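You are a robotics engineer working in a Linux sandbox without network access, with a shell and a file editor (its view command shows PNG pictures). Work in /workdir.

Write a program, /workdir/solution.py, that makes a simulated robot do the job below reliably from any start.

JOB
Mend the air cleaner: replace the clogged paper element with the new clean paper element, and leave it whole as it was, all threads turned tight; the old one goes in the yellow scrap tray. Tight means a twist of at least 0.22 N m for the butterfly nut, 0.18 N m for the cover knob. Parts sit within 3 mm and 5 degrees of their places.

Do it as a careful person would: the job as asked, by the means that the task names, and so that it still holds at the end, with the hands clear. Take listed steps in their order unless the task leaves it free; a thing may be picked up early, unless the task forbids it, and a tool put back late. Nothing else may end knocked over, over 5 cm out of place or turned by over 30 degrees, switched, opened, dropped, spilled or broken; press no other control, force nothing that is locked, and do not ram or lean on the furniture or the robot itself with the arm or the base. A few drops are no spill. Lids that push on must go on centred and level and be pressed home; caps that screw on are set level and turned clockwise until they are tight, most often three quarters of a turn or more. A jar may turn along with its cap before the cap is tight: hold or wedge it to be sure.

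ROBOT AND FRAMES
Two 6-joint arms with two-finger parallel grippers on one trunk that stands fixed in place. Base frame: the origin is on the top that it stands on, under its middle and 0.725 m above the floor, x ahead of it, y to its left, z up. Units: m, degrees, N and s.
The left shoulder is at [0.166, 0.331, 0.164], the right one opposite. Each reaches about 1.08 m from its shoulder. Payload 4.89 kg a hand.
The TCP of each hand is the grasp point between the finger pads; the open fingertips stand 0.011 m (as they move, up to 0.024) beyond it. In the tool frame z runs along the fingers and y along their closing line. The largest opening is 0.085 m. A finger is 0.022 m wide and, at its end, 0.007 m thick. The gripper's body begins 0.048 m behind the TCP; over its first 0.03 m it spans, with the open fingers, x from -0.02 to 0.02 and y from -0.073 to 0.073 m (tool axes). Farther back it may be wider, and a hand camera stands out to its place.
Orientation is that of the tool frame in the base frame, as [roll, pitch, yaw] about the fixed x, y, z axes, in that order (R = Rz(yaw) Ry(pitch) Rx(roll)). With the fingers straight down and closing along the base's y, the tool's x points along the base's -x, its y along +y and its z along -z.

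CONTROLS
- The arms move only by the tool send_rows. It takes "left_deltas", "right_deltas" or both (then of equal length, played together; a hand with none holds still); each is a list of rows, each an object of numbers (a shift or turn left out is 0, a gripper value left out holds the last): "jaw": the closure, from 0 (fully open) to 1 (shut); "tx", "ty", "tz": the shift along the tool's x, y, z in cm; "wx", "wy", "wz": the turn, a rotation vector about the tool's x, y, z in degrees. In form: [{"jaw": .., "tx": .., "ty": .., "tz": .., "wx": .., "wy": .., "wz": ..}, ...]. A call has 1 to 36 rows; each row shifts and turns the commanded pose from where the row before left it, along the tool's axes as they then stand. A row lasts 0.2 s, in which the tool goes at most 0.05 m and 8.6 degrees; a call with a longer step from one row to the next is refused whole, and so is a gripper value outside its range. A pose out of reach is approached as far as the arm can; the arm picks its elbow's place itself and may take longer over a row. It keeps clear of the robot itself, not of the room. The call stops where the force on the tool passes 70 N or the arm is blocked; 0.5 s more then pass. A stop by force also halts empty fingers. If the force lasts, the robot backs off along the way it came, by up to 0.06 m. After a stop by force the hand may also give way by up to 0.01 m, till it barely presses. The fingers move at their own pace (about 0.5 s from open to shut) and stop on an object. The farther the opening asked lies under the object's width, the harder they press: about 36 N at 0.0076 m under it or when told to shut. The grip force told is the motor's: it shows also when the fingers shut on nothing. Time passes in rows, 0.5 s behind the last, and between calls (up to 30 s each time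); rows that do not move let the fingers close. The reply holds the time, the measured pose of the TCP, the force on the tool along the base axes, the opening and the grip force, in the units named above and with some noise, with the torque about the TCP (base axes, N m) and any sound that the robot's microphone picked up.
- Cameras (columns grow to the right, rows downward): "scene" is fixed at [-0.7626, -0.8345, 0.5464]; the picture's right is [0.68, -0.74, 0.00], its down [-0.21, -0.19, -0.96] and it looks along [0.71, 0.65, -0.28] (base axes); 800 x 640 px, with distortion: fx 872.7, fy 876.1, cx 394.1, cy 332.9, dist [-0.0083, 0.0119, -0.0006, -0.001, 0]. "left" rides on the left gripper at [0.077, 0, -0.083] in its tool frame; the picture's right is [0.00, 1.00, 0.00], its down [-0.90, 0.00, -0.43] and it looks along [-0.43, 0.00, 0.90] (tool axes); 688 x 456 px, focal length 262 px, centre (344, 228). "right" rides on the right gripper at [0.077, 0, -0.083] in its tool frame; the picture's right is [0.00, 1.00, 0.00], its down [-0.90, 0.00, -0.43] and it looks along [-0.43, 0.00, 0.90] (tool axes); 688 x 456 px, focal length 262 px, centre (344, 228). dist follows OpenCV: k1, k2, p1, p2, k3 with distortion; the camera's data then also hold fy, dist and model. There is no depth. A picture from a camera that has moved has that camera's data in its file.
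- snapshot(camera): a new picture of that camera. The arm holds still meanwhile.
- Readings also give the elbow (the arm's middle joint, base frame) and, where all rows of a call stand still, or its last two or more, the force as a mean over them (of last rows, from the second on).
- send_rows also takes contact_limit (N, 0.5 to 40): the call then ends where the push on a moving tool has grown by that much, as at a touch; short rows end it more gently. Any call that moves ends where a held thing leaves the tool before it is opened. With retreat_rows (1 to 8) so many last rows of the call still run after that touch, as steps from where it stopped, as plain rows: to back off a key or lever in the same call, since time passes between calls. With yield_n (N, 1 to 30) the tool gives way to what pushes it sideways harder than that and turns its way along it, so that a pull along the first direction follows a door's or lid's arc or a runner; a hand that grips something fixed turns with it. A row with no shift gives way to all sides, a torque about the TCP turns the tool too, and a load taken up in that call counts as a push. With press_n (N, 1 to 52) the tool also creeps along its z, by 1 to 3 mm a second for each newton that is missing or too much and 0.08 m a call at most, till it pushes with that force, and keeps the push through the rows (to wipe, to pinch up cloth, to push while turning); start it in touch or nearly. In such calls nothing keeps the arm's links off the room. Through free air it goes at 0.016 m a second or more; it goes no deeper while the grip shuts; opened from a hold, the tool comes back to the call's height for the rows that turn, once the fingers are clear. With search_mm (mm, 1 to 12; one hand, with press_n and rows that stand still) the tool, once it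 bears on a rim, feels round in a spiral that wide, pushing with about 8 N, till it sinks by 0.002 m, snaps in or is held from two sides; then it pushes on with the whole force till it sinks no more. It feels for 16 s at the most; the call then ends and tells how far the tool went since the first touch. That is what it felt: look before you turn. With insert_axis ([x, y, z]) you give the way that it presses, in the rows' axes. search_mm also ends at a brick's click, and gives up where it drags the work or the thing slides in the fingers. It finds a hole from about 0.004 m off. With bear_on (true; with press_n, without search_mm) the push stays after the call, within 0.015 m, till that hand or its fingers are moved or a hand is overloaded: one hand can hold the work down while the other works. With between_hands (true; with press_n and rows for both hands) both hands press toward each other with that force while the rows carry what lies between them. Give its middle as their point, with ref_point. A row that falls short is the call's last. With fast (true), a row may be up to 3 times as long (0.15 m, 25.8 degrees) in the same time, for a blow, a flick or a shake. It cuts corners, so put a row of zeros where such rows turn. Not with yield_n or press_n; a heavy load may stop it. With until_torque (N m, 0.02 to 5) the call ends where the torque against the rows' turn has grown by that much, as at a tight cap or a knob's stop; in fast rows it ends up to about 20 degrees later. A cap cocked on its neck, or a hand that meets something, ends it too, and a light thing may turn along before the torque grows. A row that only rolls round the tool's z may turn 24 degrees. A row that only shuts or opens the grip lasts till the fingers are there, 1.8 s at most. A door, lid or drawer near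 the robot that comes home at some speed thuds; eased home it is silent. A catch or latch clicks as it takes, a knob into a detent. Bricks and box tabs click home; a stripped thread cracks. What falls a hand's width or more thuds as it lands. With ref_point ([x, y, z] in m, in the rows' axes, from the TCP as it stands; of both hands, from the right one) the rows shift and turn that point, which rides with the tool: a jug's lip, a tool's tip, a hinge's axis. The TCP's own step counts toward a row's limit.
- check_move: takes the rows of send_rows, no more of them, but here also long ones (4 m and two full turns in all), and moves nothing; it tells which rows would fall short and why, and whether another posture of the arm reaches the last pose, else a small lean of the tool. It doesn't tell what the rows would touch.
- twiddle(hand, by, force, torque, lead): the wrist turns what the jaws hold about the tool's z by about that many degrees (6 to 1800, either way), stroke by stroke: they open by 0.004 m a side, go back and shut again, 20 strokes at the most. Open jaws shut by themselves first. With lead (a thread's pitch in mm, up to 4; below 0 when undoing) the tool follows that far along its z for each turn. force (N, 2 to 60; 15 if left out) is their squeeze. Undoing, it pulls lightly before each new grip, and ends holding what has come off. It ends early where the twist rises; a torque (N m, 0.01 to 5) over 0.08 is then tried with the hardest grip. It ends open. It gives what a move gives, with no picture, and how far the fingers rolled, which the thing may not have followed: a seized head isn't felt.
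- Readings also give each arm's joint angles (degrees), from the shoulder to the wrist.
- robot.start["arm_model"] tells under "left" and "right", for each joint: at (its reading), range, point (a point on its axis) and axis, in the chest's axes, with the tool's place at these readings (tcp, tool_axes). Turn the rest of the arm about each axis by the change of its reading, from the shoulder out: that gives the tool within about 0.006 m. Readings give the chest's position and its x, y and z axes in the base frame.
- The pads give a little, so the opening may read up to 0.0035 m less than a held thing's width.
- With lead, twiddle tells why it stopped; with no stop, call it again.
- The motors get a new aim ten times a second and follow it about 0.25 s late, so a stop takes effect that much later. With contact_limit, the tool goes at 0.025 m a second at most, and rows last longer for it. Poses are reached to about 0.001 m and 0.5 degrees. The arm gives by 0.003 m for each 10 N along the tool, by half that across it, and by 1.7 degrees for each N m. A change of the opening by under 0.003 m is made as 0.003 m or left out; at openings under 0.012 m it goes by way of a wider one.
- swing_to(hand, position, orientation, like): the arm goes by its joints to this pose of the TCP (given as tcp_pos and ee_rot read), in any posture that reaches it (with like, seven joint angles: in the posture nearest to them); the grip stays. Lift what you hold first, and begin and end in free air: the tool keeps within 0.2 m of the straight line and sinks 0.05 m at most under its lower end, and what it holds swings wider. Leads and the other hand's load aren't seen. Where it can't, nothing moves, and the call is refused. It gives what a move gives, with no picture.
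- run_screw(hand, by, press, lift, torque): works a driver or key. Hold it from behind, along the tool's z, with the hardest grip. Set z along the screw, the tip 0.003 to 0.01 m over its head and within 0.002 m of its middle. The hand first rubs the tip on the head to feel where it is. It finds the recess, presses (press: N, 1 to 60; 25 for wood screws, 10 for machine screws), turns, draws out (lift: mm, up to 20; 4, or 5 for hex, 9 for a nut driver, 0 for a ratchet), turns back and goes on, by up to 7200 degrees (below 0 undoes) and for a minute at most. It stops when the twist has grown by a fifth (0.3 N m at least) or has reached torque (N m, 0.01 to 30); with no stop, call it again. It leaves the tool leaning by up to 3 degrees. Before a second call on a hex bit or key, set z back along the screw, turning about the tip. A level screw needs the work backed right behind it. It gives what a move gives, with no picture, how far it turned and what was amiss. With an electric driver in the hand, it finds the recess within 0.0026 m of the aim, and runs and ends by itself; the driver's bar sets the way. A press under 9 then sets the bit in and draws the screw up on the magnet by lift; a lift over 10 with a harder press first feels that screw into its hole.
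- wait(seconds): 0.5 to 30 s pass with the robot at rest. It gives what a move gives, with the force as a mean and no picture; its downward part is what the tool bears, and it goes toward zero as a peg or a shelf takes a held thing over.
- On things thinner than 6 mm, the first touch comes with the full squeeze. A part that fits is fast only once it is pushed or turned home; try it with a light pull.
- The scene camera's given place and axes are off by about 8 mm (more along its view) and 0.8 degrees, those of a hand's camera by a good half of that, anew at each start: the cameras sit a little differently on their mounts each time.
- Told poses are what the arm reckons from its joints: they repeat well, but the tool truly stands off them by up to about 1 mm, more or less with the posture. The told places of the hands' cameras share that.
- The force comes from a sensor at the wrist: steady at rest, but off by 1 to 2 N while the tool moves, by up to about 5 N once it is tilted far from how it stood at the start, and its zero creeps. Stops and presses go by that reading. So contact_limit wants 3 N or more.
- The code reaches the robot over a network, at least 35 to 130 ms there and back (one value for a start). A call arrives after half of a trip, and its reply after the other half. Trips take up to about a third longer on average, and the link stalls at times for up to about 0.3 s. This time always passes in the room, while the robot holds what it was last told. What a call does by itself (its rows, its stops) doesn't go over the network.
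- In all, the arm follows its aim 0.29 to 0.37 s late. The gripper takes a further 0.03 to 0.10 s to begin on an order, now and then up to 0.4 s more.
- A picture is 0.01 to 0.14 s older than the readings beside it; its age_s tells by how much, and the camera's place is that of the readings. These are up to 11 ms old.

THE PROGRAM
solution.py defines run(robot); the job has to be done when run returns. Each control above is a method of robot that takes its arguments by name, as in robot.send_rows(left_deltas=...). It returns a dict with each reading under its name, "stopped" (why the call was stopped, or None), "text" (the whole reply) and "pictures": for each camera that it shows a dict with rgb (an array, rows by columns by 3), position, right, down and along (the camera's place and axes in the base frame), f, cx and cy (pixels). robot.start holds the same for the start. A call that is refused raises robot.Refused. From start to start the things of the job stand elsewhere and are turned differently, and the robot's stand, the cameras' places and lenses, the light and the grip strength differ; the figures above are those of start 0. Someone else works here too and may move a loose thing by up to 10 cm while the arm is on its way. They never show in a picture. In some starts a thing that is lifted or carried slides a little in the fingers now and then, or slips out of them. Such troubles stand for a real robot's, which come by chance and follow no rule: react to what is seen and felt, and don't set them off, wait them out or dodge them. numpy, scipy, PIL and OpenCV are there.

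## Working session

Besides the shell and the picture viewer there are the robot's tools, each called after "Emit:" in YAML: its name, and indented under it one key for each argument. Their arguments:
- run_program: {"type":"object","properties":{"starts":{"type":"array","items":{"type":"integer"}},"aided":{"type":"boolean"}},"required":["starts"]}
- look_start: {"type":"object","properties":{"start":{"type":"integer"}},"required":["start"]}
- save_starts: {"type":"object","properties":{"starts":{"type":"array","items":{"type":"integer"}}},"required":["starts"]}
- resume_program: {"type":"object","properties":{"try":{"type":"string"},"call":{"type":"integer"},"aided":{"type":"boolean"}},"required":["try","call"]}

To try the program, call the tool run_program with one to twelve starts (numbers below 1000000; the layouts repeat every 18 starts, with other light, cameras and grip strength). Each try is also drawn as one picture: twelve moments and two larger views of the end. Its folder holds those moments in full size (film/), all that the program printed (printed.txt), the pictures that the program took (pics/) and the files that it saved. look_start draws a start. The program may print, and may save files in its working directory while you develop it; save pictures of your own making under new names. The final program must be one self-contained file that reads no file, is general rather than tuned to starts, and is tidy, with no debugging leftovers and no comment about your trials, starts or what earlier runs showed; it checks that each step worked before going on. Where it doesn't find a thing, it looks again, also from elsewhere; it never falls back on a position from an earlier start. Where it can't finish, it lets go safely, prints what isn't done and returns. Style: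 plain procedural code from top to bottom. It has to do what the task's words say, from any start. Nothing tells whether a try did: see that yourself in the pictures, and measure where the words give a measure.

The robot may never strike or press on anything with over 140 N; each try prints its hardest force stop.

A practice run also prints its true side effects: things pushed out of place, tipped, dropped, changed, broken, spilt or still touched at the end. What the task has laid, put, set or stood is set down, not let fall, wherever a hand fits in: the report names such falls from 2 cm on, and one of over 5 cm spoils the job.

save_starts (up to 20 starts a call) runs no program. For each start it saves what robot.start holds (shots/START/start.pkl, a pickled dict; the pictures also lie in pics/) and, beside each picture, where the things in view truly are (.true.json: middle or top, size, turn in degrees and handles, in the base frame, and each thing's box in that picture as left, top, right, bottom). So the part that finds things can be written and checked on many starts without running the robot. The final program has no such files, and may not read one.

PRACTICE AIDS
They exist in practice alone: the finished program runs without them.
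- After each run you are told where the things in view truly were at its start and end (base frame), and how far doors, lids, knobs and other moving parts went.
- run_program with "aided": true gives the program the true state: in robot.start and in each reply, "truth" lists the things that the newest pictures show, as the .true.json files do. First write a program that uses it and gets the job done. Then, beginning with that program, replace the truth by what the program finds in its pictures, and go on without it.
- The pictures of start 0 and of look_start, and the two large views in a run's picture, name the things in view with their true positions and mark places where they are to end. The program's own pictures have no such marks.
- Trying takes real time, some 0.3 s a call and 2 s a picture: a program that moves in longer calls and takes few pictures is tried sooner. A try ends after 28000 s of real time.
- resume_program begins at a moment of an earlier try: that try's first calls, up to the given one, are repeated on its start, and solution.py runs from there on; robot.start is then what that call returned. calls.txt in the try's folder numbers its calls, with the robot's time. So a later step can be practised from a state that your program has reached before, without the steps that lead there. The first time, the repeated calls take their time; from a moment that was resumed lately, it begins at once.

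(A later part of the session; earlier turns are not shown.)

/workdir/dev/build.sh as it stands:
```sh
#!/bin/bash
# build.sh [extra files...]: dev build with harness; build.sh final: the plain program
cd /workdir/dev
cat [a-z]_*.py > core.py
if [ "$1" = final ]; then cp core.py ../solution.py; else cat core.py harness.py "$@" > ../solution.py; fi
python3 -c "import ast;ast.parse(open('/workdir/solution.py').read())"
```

```bash
cd /workdir/dev; cat e_handling.py f_job.py z_run.py harness.py t2.py
```

```text
# ---------------------------------------------------------------- parts on the bench

def wide_for(name):
    return float(np.clip(PARTS[name].width + 0.025, 0.052, WIDE_OPEN))


def on_stud(s, place):
    return np.linalg.norm(place[:2, 3] - s.stud[:2]) < 0.012


def load(s):
    """The place of the held part."""
    return tool(s) @ s.held


def grip_pose(name, foot, heading):
    return np.r_[foot + PARTS[name].grip * UP, heading, PARTS[name].lean]


def standing_pose(s, foot, heading):
    """The hand's pose that holds its load upright with the foot at a point."""
    pose = np.r_[0, 0, 0, heading, bearing([-s.held[2, 2], s.held[0, 2]])]
    pose[:3] = foot - carried(hand_frame(pose), s.held[:3, 3])
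    return pose


def by_room(s, name, poses, least=-0.005):
    """Those poses that leave room to come down to them and open the fingers, the roomiest first."""
    boxes = obstacles(s, name)
    rooms = [clearance(s, [raised(pose, by) for by in (0, 0.04, 0.12)], wide_for(name), boxes) for pose in poses]
    merits = [min(room, 0.03) - 3e-5 * abs(pose[3] - easy_heading(s, pose[:3])) for room, pose in zip(rooms, poses)]
    return [poses[i] for i in np.argsort(merits)[::-1] if rooms[i] > least]


def free_spots(s, name):
    """Points of the bench that have room for a part, the best first: clear of other things and of the edge."""
    spots = np.array([(x, y, 0) for x in np.arange(0.02, BENCH[1, 0] - 0.11, 0.02) for y in np.arange(BENCH[0, 1] + 0.1, 0.19, 0.02)])
    boxes = obstacles(s, name)
    space = np.minimum(gaps(spots, boxes).min(axis=1), gaps(spots + 0.1 * UP, boxes).min(axis=1) - 0.02) - radius_of(name)
    merit = (np.minimum(space, 0.022 + 0.4 * height_of(name)) - 0.03 * np.linalg.norm(spots - s.stud, axis=1)
             - 0.02 * (spots[:, 0] < 0.09))
    return [spots[i] for i in np.argsort(-merit) if space[i] > 0.01]


def check_hold(s):
    """Make sure that the load is still in the fingers, and note it if a picture shows that it has slid."""
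    name, view = s.holding, look(s)
    before, axes = view.hand @ s.held, turned("Z", s.pose[3])
    score = match([view], name, fit([view], name, before, (0.3 * MM,) * 3, (0, 1, 3), axes, (2, 1.5)))
    slid = [fit([view], name, frame(-by * MM * UP) @ before, (0.3 * MM, 0.3 * MM, 3 * MM), (0, 3, 3), axes) for by in range(-3, 19, 3)]
    better, place = best_of((match([view], name, place), place) for place in slid)
    if opening(s) < 0.005 or (opening(s) < PARTS[name].squeeze + 1.5 * MM and max(score, better) < 0.45):
        s.places[name], s.holding = before, None
        raise Trouble(f"the {name} is no longer in the fingers")
    if better > score + 0.08 and np.linalg.norm(place[:3, 3] - before[:3, 3]) > 2 * MM:
        s.held = np.linalg.inv(view.hand) @ place
    return max(score, better)


def close_on(s, name, squeeze):
    s.touching = True
    jaws(s, squeeze)
    if abs(opening(s) - PARTS[name].width) > 0.005:
        raise Trouble(f"the fingers did not close on the {name}")
    s.holding, s.held = name, np.linalg.inv(tool(s)) @ s.places[name]


def release(s, width=None):
    s.places[s.holding] = load(s)
    jaws(s, width or wide_for(s.holding))
    s.holding, s.touching = None, False


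def reach_for(s, name, poses_for):
    """Bring the open fingers round a part on the bench. poses_for gives the grips for a place of it."""
    travel(s, *[raised(pose, HOVER) for pose in by_room(s, name, poses_for(s.places[name]))])
    if not find(s, look(s), name):
        raise Trouble(f"the {name} is not where it was")
    pose = min(poses_for(s.places[name]), key=lambda pose: np.abs(pose - s.pose)[3:].sum())
    if not (move(s, raised(pose, HOVER)) and move(s, pose, contact_limit=6)) and s.pose[2] > pose[2] + 4 * MM:
        raise Trouble(f"the fingers met something on their way to the {name}")


def pick_up(s, name):
    """Grip a part that stands upright."""
    def poses_for(place):
        easy = easy_heading(s, place[:3, 3])
        headings = easy + np.arange(-135, 136, 15)
        if name == "nut":
            headings = [nearest(bearing(place[:3, 0]) + half + lag, easy) for half in (0, 180) for lag in (-WING_LAG, WING_LAG)]
        return [grip_pose(name, place[:3, 3], heading) for heading in headings]
    s.places[name][:3, :3] = turned("Z", bearing(s.places[name][:3, 0]))
    jaws(s, wide_for(name))
    reach_for(s, name, poses_for)
    close_on(s, name, PARTS[name].squeeze)


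def turn_up(s, name):
    """Pinch a fallen part with the hand leaning one way, lean it the other way, and let go on the bench."""
    part = PARTS[name]
    swing = min(tilt_of(s.places[name]), 105)

    def poses_for(place):
        pinch, poses = carried(place, [0, 0, part.pinch]), []
        lowest = place[2, 3] - resting(name, place[:3, :3], np.zeros(3))[2, 3]
        corner = np.r_[pinch[:2], max(pinch[2] - 0.012, lowest + 1.5 * MM)]
        for toward in range(0, 180, 30) if tilt_of(place) > 165 else [bearing(place[:3, 2])]:
            for heading, lean in [(toward + 180, 0.65 * swing)] + [(toward, -0.35 * swing)] * (name != "cover"):
                pose = np.r_[0, 0, 0, nearest(heading, easy_heading(s, pinch)), lean]
                pose[:3] = corner - carried(hand_frame(pose), [-0.011 * np.sign(lean), 0, fingertip(span)])
                poses.append(pose)
        return poses
    span = 2 * radius_of(name) if name in ("nut", "lid") else part.width
    jaws(s, min(span + 0.025, WIDE_OPEN))
    reach_for(s, name, poses_for)
    jaws(s, part.squeeze)
    s.holding, s.held = name, np.linalg.inv(tool(s)) @ s.places[name]
    move(s, raised(s.pose, 0.04), step=0.01)
    check_hold(s)
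    lean = s.pose[4] - swing * np.sign(s.pose[4])
    for point in sorted(free_spots(s, name)[:150], key=lambda point: np.linalg.norm(point - s.pose[:3])):
        poses = [np.r_[0, 0, 0, easy_heading(s, point) + angle, lean] for angle in range(-140, 141, 35)]
        for pose in poses:
            place = hand_frame(pose) @ s.held
            pose[:3] = resting(name, place[:3, :3], point)[:3, 3] - place[:3, 3]
        if poses := by_room(s, name, poses, 0.01):
            break
    travel(s, *[raised(pose, HOVER) for pose in poses])
    move(s, raised(s.pose, -HOVER), contact_limit=5)
    release(s, min(span + 0.025, WIDE_OPEN))
    search(s, name)


def hover(s, spots, least):
    """Bring the load over the first of these points where the hand has so much room; gives that point."""
    for foot in spots:
        poses = [standing_pose(s, foot, easy_heading(s, foot) + angle) for angle in range(-120, 121, 40)]
        if poses := by_room(s, s.holding, poses, least):
            travel(s, *[raised(pose, HOVER) for pose in poses])
            check_hold(s)
            return foot
    raise Trouble(f"there is no room to put the {s.holding} down")


def set_down(s, foot):
    """Lower the load until it stands at a point, and let go; gives a picture of it there."""
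    name, pose = s.holding, standing_pose(s, foot, s.pose[3])
    move(s, raised(pose, HOVER))
    s.touching = True
    move(s, raised(pose, -MM), contact_limit=5)
    if load(s)[2, 3] > foot[2] + 0.008:
        raise Trouble(f"the {name} did not get down to the bench")
    release(s)
    s.places[name] = frame(foot, turned("Z", bearing(s.places[name][:3, 0])))
    move(s, raised(s.pose, HOVER), step=0.015)
    view = look(s)
    if not find(s, view, name):
        raise Trouble(f"the {name} does not stand where it was put")
    return view


def park(s):
    set_down(s, hover(s, free_spots(s, s.holding), 0.012))


def scrap(s):
    hover(s, [s.tray[:3, 3] + TRAY[2] * UP], 0)
    if not (tray_in_place(s, look(s)) and tray_in_place(s, set_down(s, s.tray[:3, 3]))):
        raise Trouble("the scrap tray is not where it was")


# ---------------------------------------------------------------- parts on the stud

def sits_at(s, name):
    """Look at the stud from above and note where a part sits on it; gives its height over its seat."""
    travel(s, np.r_[s.stud + max(0.195, s.places[name][2, 3] + height_of(name) + 0.035) * UP, easy_heading(s, s.stud), 0])
    score, place = spot_on_stud(s, look(s), name)
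    if score < 0.3:
        raise Trouble(f"the {name} does not show on the stud")
    s.places[name] = place
    return place[2, 3] - PARTS[name].seat


def stroke_end(s, side):
    """The hand's heading at the anticlockwise (1) or clockwise (-1) end of a half turn."""
    return easy_heading(s, s.stud) - 10 + 90 * side


def unscrew(s, name):
    """Undo the knob or the nut by half turns, till a light pull lifts it."""
    turns = 0
    while turns < 12:
        slack = upward_force(s)
        close_on(s, name, 0)
        turns += (stroke_end(s, 1) - s.pose[3]) / 360
        if not spin(s, stroke_end(s, 1) - s.pose[3]):
            release(s)
            break
        low = raised(s.pose, PITCH / 2)
        move(s, raised(low, 3.5 * MM))
        if slack - upward_force(s) < 3:
            s.turns.setdefault(name, turns)
            return
        move(s, low)
        release(s)
        spin(s, -180)
    raise Trouble(f"the {name} does not come undone")


def take_from_stud(s, name):
    """Grip a part where it sits on the stud, and undo it if it has a thread."""
    part = PARTS[name]
    jaws(s, wide_for(name))
    over = sits_at(s, name)
    heading = {"knob": stroke_end(s, -1),
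               "nut": nearest(bearing(s.places[name][:3, 0]) + WING_LAG, stroke_end(s, 0), 180)}.get(name, easy_heading(s, s.stud))
    s.places[name][:3, 3] = s.stud + (part.seat + (over if over > 3 * MM else 0)) * UP
    pose = grip_pose(name, s.places[name][:3, 3], heading)
    travel(s, raised(pose, max(STUD_TOP + 0.02 - pose[2], 0.035)))
    if not move(s, pose, contact_limit=6):
        raise Trouble(f"the fingers met something on their way to the {name}")
    if name in TIGHT:
        unscrew(s, name)
    else:
        close_on(s, name, 0 if name == "seal" else part.squeeze)


def lower_onto_stud(s):
    """Bring the load down the stud to its seat or, if it has a thread, to the start of that."""
    name = s.holding
    heading = stroke_end(s, 1) if name in TIGHT else easy_heading(s, s.stud)
    goal = PARTS[name].seat + s.turns.get(name, 0) * PITCH
    travel(s, standing_pose(s, s.stud + (STUD_TOP + 0.02) * UP, heading))
    check_hold(s)
    move(s, standing_pose(s, s.stud + (STUD_TOP + 0.008) * UP, heading))
    s.touching = True
    if name == "seal":
        move(s, raised(s.pose, -0.014), contact_limit=8)
        jaws(s, 0)
    push = 35 if name == "seal" else 7
    for _ in range(5):
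        move(s, raised(s.pose, goal - load(s)[2, 3] - 0.4 * MM * push), contact_limit=push)
        if opening(s) < PARTS[name].width - 0.008:
            break
        if load(s)[2, 3] - goal < 2 * MM:
            return
        if "force" in (s.reply["stopped"] or ""):
            send(s, [{}] * 3, s.pose, press_n=8, search_mm=3, insert_axis=(-s.aim[2, :3]).tolist())
    raise Trouble(f"the {name} does not go down the stud")


def screw_down(s):
    """Run the knob or nut down by half turns till it bears; then pull it up twice, to double the twist asked."""
    name, turns, stops = s.holding, 0, 0
    move(s, raised(s.pose, -2 * MM))
    for _ in range(30):
        before = s.pose[3]
        pace, twist = (3, 2.2 * TIGHT[name]) if stops else (12, 0.14)
        stroke_done = spin(s, stroke_end(s, -1) - before, pace, until_torque=twist)
        stops += "torque" in (s.reply["stopped"] or "")
        turns += (before - s.pose[3]) / 360
        release(s)
        if stops and turns < s.turns[name] - 1.5:
            raise Trouble(f"the {name} binds before it is down")
        if stops == 3:
            return
        if stroke_done:
            wings = nearest(bearing(s.places[name][:3, 0]) - WING_LAG, stroke_end(s, 0.4), 180)
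            spin(s, (wings if name == "nut" else stroke_end(s, 1)) - s.pose[3])
        move(s, grip_pose(name, s.stud + (PARTS[name].seat + max(s.turns[name] - turns, 0) * PITCH) * UP, s.pose[3]))
        close_on(s, name, 0)
    release(s)
    raise Trouble(f"the {name} does not get tight")


# ---------------------------------------------------------------- the job

def get_hold(s, name):
    """Have a part in the fingers and lift it clear, wherever it is now."""
    for _ in range(3):
        if not s.holding and tilt_of(s.places[name]) > 25:
            turn_up(s, name)
    if not s.holding:
        (take_from_stud if on_stud(s, s.places[name]) else pick_up)(s, name)
    lift = (STUD_TOP + 0.012 if on_stud(s, load(s)) else 0.025) - load(s)[2, 3]
    if lift > 0 and not move(s, raised(s.pose, lift), contact_limit=40 if name == "seal" else 20):
        raise Trouble(f"the {name} could not be lifted: {s.reply['stopped']}")
    s.touching = False
    check_hold(s)


def take_off(s, name):
    get_hold(s, name)
    (scrap if name == "old element" else park)(s)


def put_on(s, name):
    if s.holding:
        take_off(s, name)
    get_hold(s, name)
    lower_onto_stud(s)
    (screw_down if name in TIGHT else release)(s)
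    rise(s, max(STUD_TOP + 0.02, s.pose[2] + 0.035))
    if abs(sits_at(s, name)) > 4 * MM:
        raise Trouble(f"the {name} is not on its seat")


def recover(s, name):
    """After a mishap, see whether the part is still held, and else where it is."""
    if s.holding:
        with suppress(Trouble):
            check_hold(s)
    elif s.touching:
        jaws(s, wide_for(name))
    if not s.holding:
        s.touching = False
        search(s, name)
    if name == "old element":
        search_tray(s)


def attempt(s, step, name):
    for number in range(TRIES):
        try:
            if number:
                recover(s, name)
            return step(s, name)
        except Trouble as trouble:
            print(f"Trouble: {trouble}")
    raise Trouble(f"gave up on the {name}")


def begin(robot):
    s = SimpleNamespace(robot=robot, reply=robot.start, mount=np.eye(4), white=None, places={}, holding=None, held=None,
                        touching=False, tray=None, stud=None, turns={})
    s.shoulder = np.add(robot.start["arm_model"]["left"]["point"][0], robot.start["chest position"])
    s.fixtures = {
        "mast": drum(np.eye(4), 0.056, 0.09) + [box([-0.015, 0, 0.1], [0.095, 0.028, 0.015]), rod([-0.02, 0, 0.11], [-0.15, 0, 0.7], 0.02)],
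        "beyond the bench": [box([BENCH[1, 0] + 0.5, 0, 0.5], [0.5, 2, 1])],
        "left base": [rod(s.shoulder * [1, 1, 0], s.shoulder + 0.02 * UP, 0.07)]}
    adopt_measured_pose(s)
    return s


def run(robot):
    s = begin(robot)
    stow_right_arm(s)
    calibrate(s, survey(s))
    for name in ("knob", "cover", "nut", "seal", "lid", "foam", "old element"):
        attempt(s, take_off, name)
    for name in ("new element", "foam", "lid", "seal", "nut", "cover", "knob"):
        attempt(s, put_on, name)
    rise(s, 0.28)


# ======== development harness
import pickle as _pk, builtins as _b, time as _time, traceback as _tb
np.set_printoptions(precision=4, suppress=True, linewidth=200)
_H = SimpleNamespace(n=0, shots=[], truth={}, reply=None, s=None, depth=0, states={}, part=None)
def log(*a):
    with open('log.txt', 'a') as f: _b.print(*a, file=f)
class _Proxy:
    def __init__(self, robot):
        self._r = robot; self.start = robot.start; self.Refused = robot.Refused; _H.reply = robot.start; self._t(robot.start)
    def _t(self, r):
        t = r.get('truth') or []
        t = t['things'] if isinstance(t, dict) else t
        for x in t:
            o = _H.truth.get(x['name']); key = 'centre' if 'centre' in x else 'top'
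            if o and key in x and np.linalg.norm(np.subtract(o[key], x[key])) > 0.0025 and x['name'] != _NAMES.get(_H.part):
                log(f"[{_H.n}] MOVED {x['name']} {o[key]} yaw {o['yaw']} (call {o['n']}) -> {x[key]} yaw {x['yaw']} tilt {x.get('tilt')}")
            _H.truth[x['name']] = dict(x, n=_H.n)
        return t
    def __getattr__(self, name):
        def f(**k):
            r = getattr(self._r, name)(**k); _H.n += 1
            t = self._t(r)
            if name == 'snapshot':
                p = dict(r['pictures'][k['camera']]); p['rgb'] = cv2.imencode('.png', p['rgb'])[1]
                s = _H.s
                _H.shots.append(dict(pic=p, n=_H.n, truth=t, reply={a: b for a, b in _H.reply.items() if a not in ('pictures', 'truth')},
                                     state=_state(s)))
            elif 'left_tcp_pos' in r:
                _H.reply = r
                o = {a: b for a, b in k.items() if 'deltas' not in a}; rows = k.get('left_deltas', [])
                what = 'jaw %.4f' % ((1 - rows[0]['jaw']) * .085) if rows and 'jaw' in rows[0] else 'spin' if rows and list(rows[0]) == ['wz'] else name[:4]
                log(f"    .{_H.n} t={r['time_s']} {what} {o or ''} p={r['left_tcp_pos']} y={r['left_ee_rot'][2]} F={r['left_ft_force']} Tz={r['left_ft_torque'][2]} o={r['left_opening']} g={r['left_finger_force']}",
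                    ('STOP ' + r['stopped'].split('hand): ')[-1][:60]) if r['stopped'] else '', [l[:200] for l in r['text'].split('\n') if not l.startswith(('left_', 'right_', 'chest', 'time_s', 'left joints', 'right joints', 'stopped', 'stops so', 'head pan'))] or '')
            return r
        return f
def _state(s):
    return s and _pk.loads(_pk.dumps({a: b for a, b in vars(s).items() if a not in ('robot', 'reply', 'views')}))
_NAMES = {'knob': 'cover knob', 'cover': 'cleaner cover', 'nut': 'butterfly nut', 'seal': 'rubber seal', 'lid': 'element lid', 'foam': 'foam sleeve', 'old element': 'clogged paper element', 'new element': 'clean paper element'}
def _cmp(name, place):
    x = _H.truth.get(_NAMES[name])
    if place is None: return 'none'
    c = carried(place, [0, 0, (0.017 if name == 'nut' else height_of(name)) / 2])
    mine = f"c={c} tilt={np.degrees(np.arccos(np.clip(place[2,2],-1,1))):.1f} yaw={bearing(place[:3,0]):.0f}"
    return mine + (f" err={np.round((c - x['centre']) * 1000, 1)} true tilt={x['tilt']} yaw={x['yaw']} age={_H.n - x['n']}" if x else '')
def _wrap(fname):
    g = globals()
    if fname not in g: return
    f = g[fname]
    def w(*a, **k):
        s = a[0] if a and isinstance(a[0], SimpleNamespace) and hasattr(a[0], 'robot') else None
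        if s: _H.s = s
        name = next((x for x in a if isinstance(x, str) and x in PARTS), None)
        if s and fname in _TOP: _H.part = name; _H.states[(_H.n, fname, name)] = _state(s); log(f'[{_H.n}] >> {fname} {name or ""}')
        t0 = _time.process_time()
        try: r = f(*a, **k)
        except Exception as e:
            if not getattr(e, 'told', 0): log(f'[{_H.n}] !! {fname} {name}: {e!r}')
            e.told = 1
            raise
        s = _H.s; name = name or (s and s.holding)
        txt = ''
        if name and s:
            txt = _cmp(name, tool(s) @ s.held if s.holding == name else s.places.get(name))
            if s.holding == name: txt += f' held={np.round(s.held[:3,3]*1000,1)}'
        if fname == 'calibrate':
            txt = f"mount={np.round(s.mount[:3,3]*1000,1)} {np.round(Rotation.from_matrix(s.mount[:3,:3]).as_rotvec(degrees=True),2)} stud={s.stud} white={s.white}\n   el {_cmp('new element', s.places['new element'])}\n   tray {s.tray[:2,3]} {bearing(s.tray[:3,0]):.0f} true {[_H.truth.get('air scrap', {}).get(q) for q in ('top', 'yaw')]} plate {s.fixtures['base plate'][0][:5]}"
            L = s.fixtures.get('leaflet')
            txt += f"\n   leaflet {L and (L[1][:2], L[1][4].round(3), bearing(L[1][[7,10]]).round(1) - 90)} true {[_H.truth.get('air cleaner leaflet', {}).get(q) for q in ('centre', 'yaw')]}"
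        log(f"[{_H.n}] {fname} {name or ''} -> {round(float(r), 4) if isinstance(r, (float, bool, np.bool_)) else ''} {txt} cpu={_time.process_time() - t0:.1f}")
        return r
    g[fname] = w
_TOP = ('take_off', 'put_on')
for _f in _TOP + ('survey', 'calibrate', 'find', 'check_hold', 'unscrew', 'screw_down', 'sits_at', 'turn_up', 'search', 'lower_onto_stud'): _wrap(_f)
_run = run
def run(robot):
    try: (globals().get('experiment') or _run)(_Proxy(robot))
    except Exception: log(_tb.format_exc()); _b.print(_tb.format_exc().strip().split("\n")[-1][:100])
    finally:
        _pk.dump(_H.shots, open('shots.pkl', 'wb')); _pk.dump(_H.states, open('states.pkl', 'wb'))
"""Dry run of parking and access in all layouts."""
from off import *
from multiprocessing import Pool
import json
def layout(k):
    T = {}
    for f in glob.glob(f'/workdir/shots/{k}/pics/*.true.json'):
        for x in json.load(open(f))['things']: T[x['name']] = x
    for r in glob.glob(f'/workdir/runs/01[248]_start{k}/shots.pkl'):
        for sh in pickle.load(open(r, 'rb'))[:8]:
            for x in sh['truth']: T.setdefault(x['name'], x)
    return T
def go(k):
    T = layout(k); st = pickle.load(open(f'/workdir/shots/{k}/start.pkl', 'rb'))
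    if not all(n in T for n in ('cleaner cover', 'clean paper element', 'air cleaner leaflet')): return f'{k} lacks truth {list(T)}'
    s = begin(SimpleNamespace(start=st, check_move=lambda **k: {'text': 'every row is in reach'}))
    base = np.array([.06, -.42, .164]); R = turned('Z', -150); side = R[:, 1]; elbow = base - .096 * R[:, 0] + .414 * UP
    s.fixtures["right arm"] = [rod(*ends, 0.095) for ends in ((base * [1, 1, 0], base), (base, base + 0.14 * side), (base + 0.14 * side, elbow + 0.13 * side), (elbow + 0.13 * side, elbow), (elbow, base + 0.8 * UP))]
    s.stud = np.r_[T['cleaner cover']['centre'][:2], 0]; tr = T.get('air scrap') or T['yellow scrap tray']; m = (tr.get('top') or tr['centre'])[:2]
    s.tray = frame([*m, .004], turned('Z', tr['yaw'])); s.fixtures['tray'] = [box([*m, .015], TRAY / 2, s.tray[:3, :3])]
    L = T['air cleaner leaflet']; ax = turned('Z', L['yaw'] + 90); c = np.array(L['centre']) @ ax
    spot_leaflet(s, np.array([ax @ [c[0] - LEAFLET.depth / 2 + LEAFLET.slope * z, c[1] + y, z] for z in np.arange(.02, .25, .02) for y in np.linspace(-.185, .185, 20)]))
    s.places = {n: frame(s.stud + p.seat * UP) for n, p in PARTS.items()}; s.places['new element'] = frame([*T['clean paper element']['centre'][:2], 0])
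    pm = s.stud + [0, .046, 0]; s.fixtures["base plate"] = [box(pm, [.05, .102, .006]), box(pm, [.03, .102, .05])]
    s.fixtures["stud"] = drum(frame(s.stud), 0.05, 0.032) + [rod(s.stud, s.stud + (STUD_TOP - 0.004) * UP, 0.004)]
    def mv(s, *w, **k): s.pose = np.array(w[-1]); s.top = max(p[2] for p in w); return True
    core.move = mv; core.check_hold = lambda s: 1; s.reply = dict(s.reply); out = f'{k}:'
    try:
        for n in ('knob', 'cover', 'nut', 'seal', 'lid', 'foam', 'old element'):
            g = grip_pose(n, s.places[n][:3, 3], stroke_end(s, 1) if n in TIGHT else easy_heading(s, s.stud)); s.holding, s.held = n, np.linalg.inv(hand_frame(g)) @ s.places[n]
            s.pose = raised(g, .157 - PARTS[n].seat); s.reply['left_opening'] = PARTS[n].width; t = time.process_time()
            f = hover(s, [s.tray[:3, 3] + .03 * UP], 0) if n == 'old element' else hover(s, free_spots(s, n), .012)
            s.places[n] = frame(f * [1, 1, 0]); out += f' {n[:2]}({f[0]*100:.0f},{f[1]*100:.0f})' + (f'{time.process_time() - t:.0f}s' if time.process_time() - t > 4 else '')
        out += ' room'
        for n in ('new element', 'foam', 'lid', 'seal', 'nut', 'cover', 'knob'):
            s.holding = None; f = s.places[n][:3, 3]; s.reply['left_opening'] = wide_for(n)
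            P = by_room(s, n, [grip_pose(n, f, easy_heading(s, f) + a) for a in range(-135, 136, 15)]); travel(s, *[raised(p, HOVER) for p in P])
            g = raised(s.pose, -HOVER); out += f' {clearance(s, [g], wide_for(n), obstacles(s, n)) * 1000:.0f}'
            s.holding, s.held = n, np.linalg.inv(hand_frame(g)) @ s.places[n]; s.pose = raised(g, .025); s.reply['left_opening'] = PARTS[n].width
            travel(s, standing_pose(s, s.stud + .165 * UP, stroke_end(s, 1) if n in TIGHT else easy_heading(s, s.stud))); s.places[n] = frame(s.stud + PARTS[n].seat * UP)
    except Trouble as e: out += f' !! {n} {e}'
    return out
if __name__ == '__main__':
    for o in Pool(6).map(go, range(18)): print(o)
```

```bash
cd /workdir/dev; cat off.py rep.py short.sh mkstate.py; ls ../runs ../shots; sed -i "s/tr = T.get('air scrap') or T\['yellow scrap tray'\]/tr = T.get('air scrap') or T.get('yellow scrap tray') or dict(top=[.17,-.27,0], yaw=0)/; s/Pool(6)/Pool(2)/" t2.py; time OMP_NUM_THREADS=1 python3 t2.py
```

```text
"""Offline helpers: rebuild views from a try's shots.pkl."""
import sys, pickle, glob, time; sys.path.insert(0, '/workdir/dev')
from core import *
import core
np.set_printoptions(precision=4, suppress=True, linewidth=200)
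NAMES = {'knob': 'cover knob', 'cover': 'cleaner cover', 'nut': 'butterfly nut', 'seal': 'rubber seal', 'lid': 'element lid', 'foam': 'foam sleeve', 'old element': 'clogged paper element', 'new element': 'clean paper element'}
def shots(run):
    return pickle.load(open(f'/workdir/runs/{run}/shots.pkl', 'rb'))
def view_of(sh):
    p = dict(sh['pic']); p['rgb'] = cv2.imdecode(p['rgb'], 1)
    s = SimpleNamespace(**pickle.loads(pickle.dumps(sh['state']))); s.reply = sh['reply']
    s.robot = SimpleNamespace(snapshot=lambda camera: {'pictures': {'left': p}})
    return s, look(s)
def true_of(sh, name):
    return next((x for x in sh['truth'] if x['name'] == NAMES[name]), None)
def draw(view, items, crop=None, zoom=3):
    im = cv2.resize(np.uint8(np.clip(view.rgb, 0, 1) ** 0.7 * 255), None, fx=zoom, fy=zoom, interpolation=cv2.INTER_CUBIC)
    for (name, place), col in zip(items, [(255, 255, 0), (0, 255, 255), (255, 0, 255)] * 9):
        for p in visible_edges(view, name, place)[1]: cv2.circle(im, tuple(int(round(v)) for v in (p + .5) * zoom - .5), 1, col, -1)
    if crop is not None:
        c = (project(view, items[0][1][:3, 3]) * zoom).astype(int); im = cv2.getRectSubPix(im, (crop, crop), tuple(map(float, c)))
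    return im
def sheet(ims, cols):
    ims = ims + [ims[0] * 0] * (-len(ims) % cols)
    cv2.imwrite('/tmp/m.png', np.vstack([np.hstack(ims[i:i + cols]) for i in range(0, len(ims), cols)])[..., ::-1])
"""rep.py NNN: what is unusual in the logs of a run."""
import sys, glob, re
for f in sorted(glob.glob(f'/workdir/runs/{sys.argv[1]}_*/log.txt'), key=lambda f: int(re.search(r'start(\d+)', f)[1])):
    out = []; last = ''
    for l in open(f):
        l = re.sub(r' +', ' ', re.sub(r' cpu=.*', '', l.strip()))
        if '>>' in l: last = l
        if '!!' in l or 'MOVED' in l or 'Error' in l: out.append(l[:150])
        elif l.startswith('.'):
            m = re.search(r"""\[['"].*""", l)
            if m and 'since the first touch' not in m[0]: out.append(l.split()[0] + ' ' + m[0][:130])
        elif m := re.search(r'err=\[([^]]*)\] true tilt=(\d+).*age=0', l):
            e = [abs(float(x)) for x in m[1].split()]
            if ('check_hold' in l or 'find' in l or 'search' in l or 'sits_at' in l) and (max(e[:2]) > 2.2 or e[2] > 2.8 or int(m[2]) > 3): out.append(re.sub(r'c=\[[^]]*\] | yaw=-?\d+| age=0', '', l)[:150])
    print(f.split('/')[3], 'last:', last)
    for o in out[:int(sys.argv[2]) if len(sys.argv) > 2 else 8]: print('   ', o)
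#!/bin/bash
# compact view of log lines on stdin
sed -E "s/ t=[0-9.]+//; s/the force on the tool changed.*/touch/; s/the torque grew.*/torque/; s/it sank and bears[^[]*/sank /; s/'contact_limit': /cl/; s/ cpu=.*//; s/\{'seconds': 0.5\}//; s/the left tool went since the first touch//; s/ +/ /g"
"""mkstate.py TRY CALL: write state.py with restored(robot), the state saved at or before that call."""
import sys, pickle, base64
S = pickle.load(open(f'/workdir/runs/{sys.argv[1]}/states.pkl', 'rb'))
k = max((k for k in S if k[0] <= int(sys.argv[2])), key=lambda k: k[0]); print(k)
open('/workdir/dev/state.py', 'w').write(f'''
def restored(robot):
    import base64
    s = begin(robot); saved = _pk.loads(base64.b64decode({base64.b64encode(pickle.dumps(S[k]))!r}))
    vars(s).update(saved); _H.s = s; _H.n = {sys.argv[2]}
    if {k[0] != int(sys.argv[2])}: adopt_measured_pose(s)
    return s
def truth(s, name, note=''):
    look(s); x = _H.truth.get(_NAMES[name]); log('TRUTH', note, name, x and (x['centre'], 'yaw', x['yaw'], 'tilt', x['tilt'], 'size', x['size'], 'age', _H.n - x['n'])); return x
''')
../runs:
002_start0
003_start0
004_start0
005_start0
006_start0
007_start0
008_start0
009_start0
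010_start0
011_start0
012_start0
012_start13
012_start2
012_start7
013_start0
013_start13
014_start0
014_start1
014_start13
014_start2
014_start3
014_start4
014_start5
014_start7
015_start0
016_start0
017_start0
018_start1
018_start13
018_start14
018_start16
018_start2
018_start3
018_start4
018_start6
018_start7
018_start9

../shots:
0
1
10
11
12
13
14
15
16
17
2
3
4
5
6
7
8
9
0: kn(16,-2) co(38,-14) nu(12,12) se(18,14) li(24,-28) fo(36,-30) ol(18,-17) room 32 54 48 32 33 42 30
1: kn(14,10) co(34,-16) nu(16,4) se(20,10) li(16,-4) fo(10,-12) ol(17,-27) room 36 35 31 29 23 45 33
2: kn(18,12) co(40,-16) nu(18,4) se(22,8) li(26,14) fo(24,-4) ol(22,-27) room 28 44 33 14 28 51 27
3: kn(14,12) co(42,-10) nu(16,6) se(14,2) li(18,-4) fo(10,-12) ol(17,-27) room 31 42 33 11 23 56 35
4: kn(14,12) co(38,-12) nu(20,12) se(18,8) li(28,-4) fo(26,-30) ol(20,-18) room 29 36 20 15 33 42 35
5: kn(16,2) co(42,-12) nu(22,16) se(22,6) li(10,-12) fo(24,-32) ol(23,-16) room 34 23 39 33 33 43 37
6: kn(18,12) co(40,-16) nu(16,4) se(22,8) li(20,-2) fo(26,18) ol(22,-27) room 40 30 46 21 26 45 27
7: kn(32,-16) co(42,-8) nu(44,4) se(28,-20) li(46,12) fo(22,-8) ol(17,-27) room 28 46 23 15 13 32 14
8: kn(18,12) co(38,-12) nu(16,4) se(22,8) li(12,-10) fo(36,-28) ol(22,-27) room 30 40 40 21 26 46 27
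9: kn(18,12) co(40,-18) nu(18,4) se(22,8) li(22,-2) fo(10,-14) ol(22,-27) room 24 54 48 14 28 44 27
10: kn(18,12) co(28,-8) nu(20,6) se(22,16) li(28,12) fo(10,-14) ol(22,-27) room 20 54 41 34 30 111 27
11: kn(14,12) co(30,-10) nu(14,-6) se(20,14) li(10,-12) fo(44,-6) ol(17,-27) room 28 25 31 25 26 46 35
12 lacks truth ['clean paper element', 'cleaner cover', 'cover knob', 'air scrap']
13: kn(12,10) co(36,-14) nu(18,14) se(16,6) li(16,-2) fo(32,-28) ol(17,-22) room 38 43 30 25 36 42 25
14: kn(12,-8) co(38,-14) nu(10,-14) se(28,-22) li(46,12) fo(44,0) ol(17,-27) room 30 20 14 12 17 45 13
15: kn(18,14) co(32,-8) nu(16,-4) se(24,16) li(30,-22) fo(46,-10) ol(17,-22) room 38 21 31 28 31 63 42
16: kn(14,6) co(36,-24) nu(14,-6) se(10,-10) li(18,-12) fo(30,-38) ol(17,-27) room 29 11 31 16 19 51 30
17: kn(14,12) co(36,-22) nu(16,0) se(20,14) li(12,-10) fo(22,-14) ol(17,-27) room 31 31 40 37 31 42 35
real	0m17.581s
user	0m30.904s
sys	0m0.742s
```

```bash
cd /workdir/dev; ./build.sh
```

```text
(no output)
```

Emit:
run_program:
  starts: [0,2,7,13]
  aided: true

```text
start 0: the program ran to its end; ended at 969 s after 546 calls; force stops 0; side effects: air wing is still touched; picture: runs/019_start0/film.png
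truly, at the start (base frame, m): clean paper element middle [0.191, 0.065, 0.026], turned 109.0 degrees; cleaner cover middle [0.02, 0.12, 0.081], turned -90.0 degrees; cover knob middle [0.02, 0.12, 0.146], turned -90.0 degrees; air scrap top [0.181, -0.168, 0.004], turned 24.0 degrees
truly, at the end (base frame, m): foam sleeve middle [0.02, 0.12, 0.053], turned -124.0 degrees; element lid middle [0.02, 0.12, 0.084], turned -86.0 degrees; rubber seal middle [0.02, 0.12, 0.095], turned -16.0 degrees; cleaner cover middle [0.38, -0.121, 0.055], turned -65.0 degrees; butterfly nut middle [0.02, 0.12, 0.108], turned -29.0 degrees; cover knob middle [0.16, -0.023, 0.01], turned 112.0 degrees; clogged paper element middle [0.182, -0.168, 0.03], turned -84.0 degrees; air scrap top [0.181, -0.168, 0.004], turned 24.0 degrees; yellow scrap tray middle [0.181, -0.168, 0.015], turned 24.0 degrees; air cleaner leaflet middle [0.371, 0.224, 0.133], turned -91.0 degrees
Trouble: the new element is not on its seat
Refused: the rows must be a list of 1 to 36 entries

start 2: the program ran to its end; ended at 1129 s after 649 calls; force stops 0; side effects: air knob is still touched; picture: runs/019_start2/film.png
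truly, at the start (base frame, m): clean paper element middle [0.118, -0.015, 0.026], turned 137.0 degrees; cleaner cover middle [0.07, 0.12, 0.081], turned -90.0 degrees; cover knob middle [0.07, 0.12, 0.146], turned -90.0 degrees; air scrap top [0.22, -0.27, 0.004], turned -90.0 degrees; air cleaner leaflet middle [0.426, 0.208, 0.133], turned -88.0 degrees
truly, at the end (base frame, m): cleaner cover middle [0.069, 0.12, 0.081], turned -85.0 degrees; cover knob middle [0.07, 0.12, 0.146], turned -89.0 degrees; air cleaner leaflet middle [0.426, 0.208, 0.133], turned -88.0 degrees; yellow scrap tray middle [0.22, -0.27, 0.015], turned -90.0 degrees
Trouble: the foam could not be lifted: stopped in row 3 (left hand): the held thing left the tool; the commanded pose is now the measured one
Trouble: the foam is no longer in the fingers
Refused: the rows must be a list of 1 to 36 entries

start 7: the program ran to its end; ended at 937 s after 524 calls; force stops 0; side effects: air wing is still touched; picture: runs/019_start7/film.png
truly, at the start (base frame, m): clean paper element middle [0.102, -0.09, 0.026], turned 180.0 degrees; cleaner cover middle [0.02, 0.12, 0.081], turned -90.0 degrees; cover knob middle [0.02, 0.12, 0.146], turned -90.0 degrees; air scrap top [0.17, -0.27, 0.004], turned -90.0 degrees; air cleaner leaflet middle [0.238, 0.238, 0.133], turned -93.0 degrees
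truly, at the end (base frame, m): foam sleeve middle [0.02, 0.121, 0.053], turned -82.0 degrees; element lid middle [0.021, 0.12, 0.084], turned -88.0 degrees; rubber seal middle [0.02, 0.12, 0.095], turned -88.0 degrees; cleaner cover middle [0.439, -0.04, 0.055], turned -16.0 degrees; butterfly nut middle [0.02, 0.12, 0.108], turned 161.0 degrees; cover knob middle [0.323, -0.159, 0.01], turned -42.0 degrees; clogged paper element middle [0.171, -0.271, 0.03], turned -48.0 degrees; air scrap top [0.17, -0.27, 0.004], turned -90.0 degrees; air cleaner leaflet middle [0.238, 0.238, 0.133], turned -93.0 degrees; yellow scrap tray middle [0.17, -0.27, 0.015], turned -90.0 degrees
Trouble: the foam could not be lifted: stopped in row 1 (left hand): the held thing left the tool; the commanded pose is now the measured one
Refused: the rows must be a list of 1 to 36 entries

start 13: the program ran to its end; ended at 843 s after 503 calls; force stops 0; side effects: air wing is still touched; picture: runs/019_start13/film.png
truly, at the start (base frame, m): clean paper element middle [0.122, 0.213, 0.026], turned 164.0 degrees; cleaner cover middle [0.02, 0.17, 0.081], turned -90.0 degrees; cover knob middle [0.02, 0.17, 0.146], turned -90.0 degrees; air scrap top [0.17, -0.22, 0.004], turned -90.0 degrees
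truly, at the end (base frame, m): foam sleeve middle [0.019, 0.17, 0.053], turned -74.0 degrees; element lid middle [0.02, 0.17, 0.084], turned -112.0 degrees; rubber seal middle [0.02, 0.17, 0.095], turned -73.0 degrees; cleaner cover middle [0.36, -0.16, 0.055], turned -70.0 degrees; butterfly nut middle [0.02, 0.17, 0.108], turned 36.0 degrees; cover knob middle [0.12, 0.1, 0.01], turned 76.0 degrees; clogged paper element middle [0.173, -0.22, 0.03], turned -84.0 degrees; air cleaner leaflet middle [0.399, 0.225, 0.133], turned -103.0 degrees; yellow scrap tray middle [0.17, -0.22, 0.015], turned -90.0 degrees
Refused: the rows must be a list of 1 to 36 entries
```

```bash
cd /workdir/dev; python3 rep.py 019 14; tail -42 ../runs/019_start0/log.txt | ./short.sh | cut -c1-200
```

```text
019_start0 last: [464] >> put_on nut
    .2 ['right hand out of reach, approached as far as the arm can: row 11 (row 11: joint 1 at its end (1 is at the shoulder); short by 0
    [364] sits_at new element -> 0.0045 tilt=0.0 err=[-0.3 0. 4.5] true tilt=0.0
    [364] !! put_on new element: Trouble('the new element is not on its seat')
    [387] sits_at new element -> 0.0032 tilt=0.0 err=[-0.5 -0. 3.2] true tilt=0.0
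    [545] !! screw_down None: Refused('the rows must be a list of 1 to 36 entries')
019_start2 last: [569] >> put_on knob
    .2 ['right hand out of reach, approached as far as the arm can: row 19 (row 19: joint 1 at its end (1 is at the shoulder); short by 0
    [317] !! take_off foam: Trouble('the foam could not be lifted: stopped in row 3 (left hand): the held thing left the tool; the commanded pose is now t
    [318] check_hold foam -> 0.4685 tilt=0.6 err=[-0.8 0.4 51.1] true tilt=0.0 held=[-33.5 -0.3 47.6]
    [320] !! check_hold None: Trouble('the foam is no longer in the fingers')
    [648] !! screw_down None: Refused('the rows must be a list of 1 to 36 entries')
019_start7 last: [444] >> put_on nut
    .2 ['right hand out of reach, approached as far as the arm can: row 10 (row 10: joint 1 at its end (1 is at the shoulder); short by 0
    [128] check_hold knob -> 0.4392 tilt=1.2 err=[-1.9 0.5 2.9] true tilt=0.0 held=[ 0.3 0.5 25.2]
    [131] check_hold knob -> 0.5349 tilt=0.4 err=[-1.7 -0.8 3.2] true tilt=1.0 held=[ 0.3 0.5 25.2]
    [267] check_hold nut -> 0.556 tilt=1.3 err=[-2.4 -0.1 -2.2] true tilt=1.0 held=[-1.3 0.5 28.5]
    [372] !! put_on foam: Trouble('the foam could not be lifted: stopped in row 1 (left hand): the held thing left the tool; the commanded pose is now the
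    [373] check_hold foam -> 0.605 tilt=0.3 err=[ 1.4 -2.4 -4. ] true tilt=0.0 held=[-29.8 0.6 42.3]
    [375] check_hold foam -> 0.667 tilt=0.2 err=[ 1.4 -2.2 -3. ] true tilt=0.0 held=[-29.8 0.6 42.3]
    [378] check_hold foam -> 0.6348 tilt=0.2 err=[ 1.6 -2. -3.1] true tilt=0.0 held=[-29.8 0.6 42.3]
    [523] !! screw_down None: Refused('the rows must be a list of 1 to 36 entries')
019_start13 last: [423] >> put_on nut
    .2 ['right hand out of reach, approached as far as the arm can: row 9 (row 9: joint 1 at its end (1 is at the shoulder); short by 0.0
    [423] sits_at seal -> 0.0019 tilt=0.0 err=[-0.2 0.2 0.4] true tilt=7.0
    [502] !! screw_down None: Refused('the rows must be a list of 1 to 36 entries')
 .539 spin p=[0.0197, 0.1194, 0.1267] y=-171.6 F=[0.9, 0.2, 0.2] Tz=0.0 o=0.052 g=0.1 
 .540 send p=[0.0197, 0.1194, 0.1266] y=-171.6 F=[0.9, -0.1, 0.5] Tz=0.0 o=0.052 g=0.0 
 .541 jaw 0.0000 p=[0.0196, 0.12, 0.1266] y=-171.6 F=[0.1, 2.7, 0.4] Tz=0.01 o=0.0156 g=35.6 
 .542 spin {'until_torque': 0.14} p=[0.0199, 0.12, 0.1265] y=129.9 F=[1.3, 0.8, 0.0] Tz=-0.23 o=0.0156 g=36.0 STOP torque
 .543 jaw 0.0520 p=[0.0199, 0.1201, 0.1265] y=130.5 F=[0.7, 0.3, 0.0] Tz=0.0 o=0.052 g=0.1 
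 .544 send p=[0.0199, 0.1201, 0.1265] y=130.5 F=[0.6, 0.5, 0.2] Tz=0.0 o=0.052 g=0.1 
 .545 jaw 0.0000 p=[0.0199, 0.1201, 0.1267] y=130.5 F=[0.9, -0.2, 0.8] Tz=-0.02 o=0.016 g=35.2 
[545] !! screw_down None: Refused('the rows must be a list of 1 to 36 entries')
Traceback (most recent call last):
 File "solution.py", line 1287, in run
 try: (globals().get('experiment') or _run)(_Proxy(robot))
 ~~~~~~~~~~~~~~~~~~~~~~~~~~~~~~~~~~~~~^^^^^^^^^^^^^^^
 File "solution.py", line 1208, in run
 attempt(s, put_on, name)
 ~~~~~~~^^^^^^^^^^^^^^^^^
 File "solution.py", line 1183, in attempt
 return step(s, name)
 File "solution.py", line 1266, in w
 try: r = f(*a, **k)
 ~^^^^^^^^^
 File "solution.py", line 1158, in put_on
 (screw_down if name in TIGHT else release)(s)
 ~~~~~~~~~~~~~~~~~~~~~~~~~~~~~~~~~~~~~~~~~~^^^
 File "solution.py", line 1266, in w
 try: r = f(*a, **k)
 ~^^^^^^^^^
 File "solution.py", line 1115, in screw_down
 stroke_done = spin(s, stroke_end(s, -1) - before, pace, until_torque=twist)
 File "solution.py", line 220, in spin
 return send(s, [{"wz": float(-by / count)}] * count, s.pose + [0, 0, 0, by, 0], **options)
 File "solution.py", line 179, in send
 s.reply = s.robot.send_rows(left_deltas=rows, **options)
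 ~~~~~~~~~~~~~~~~~^^^^^^^^^^^^^^^^^^^^^^^^^^^^^
 File "solution.py", line 1232, in f
 r = getattr(self._r, name)(**k); _H.n += 1
Refused: the rows must be a list of 1 to 36 entries
```

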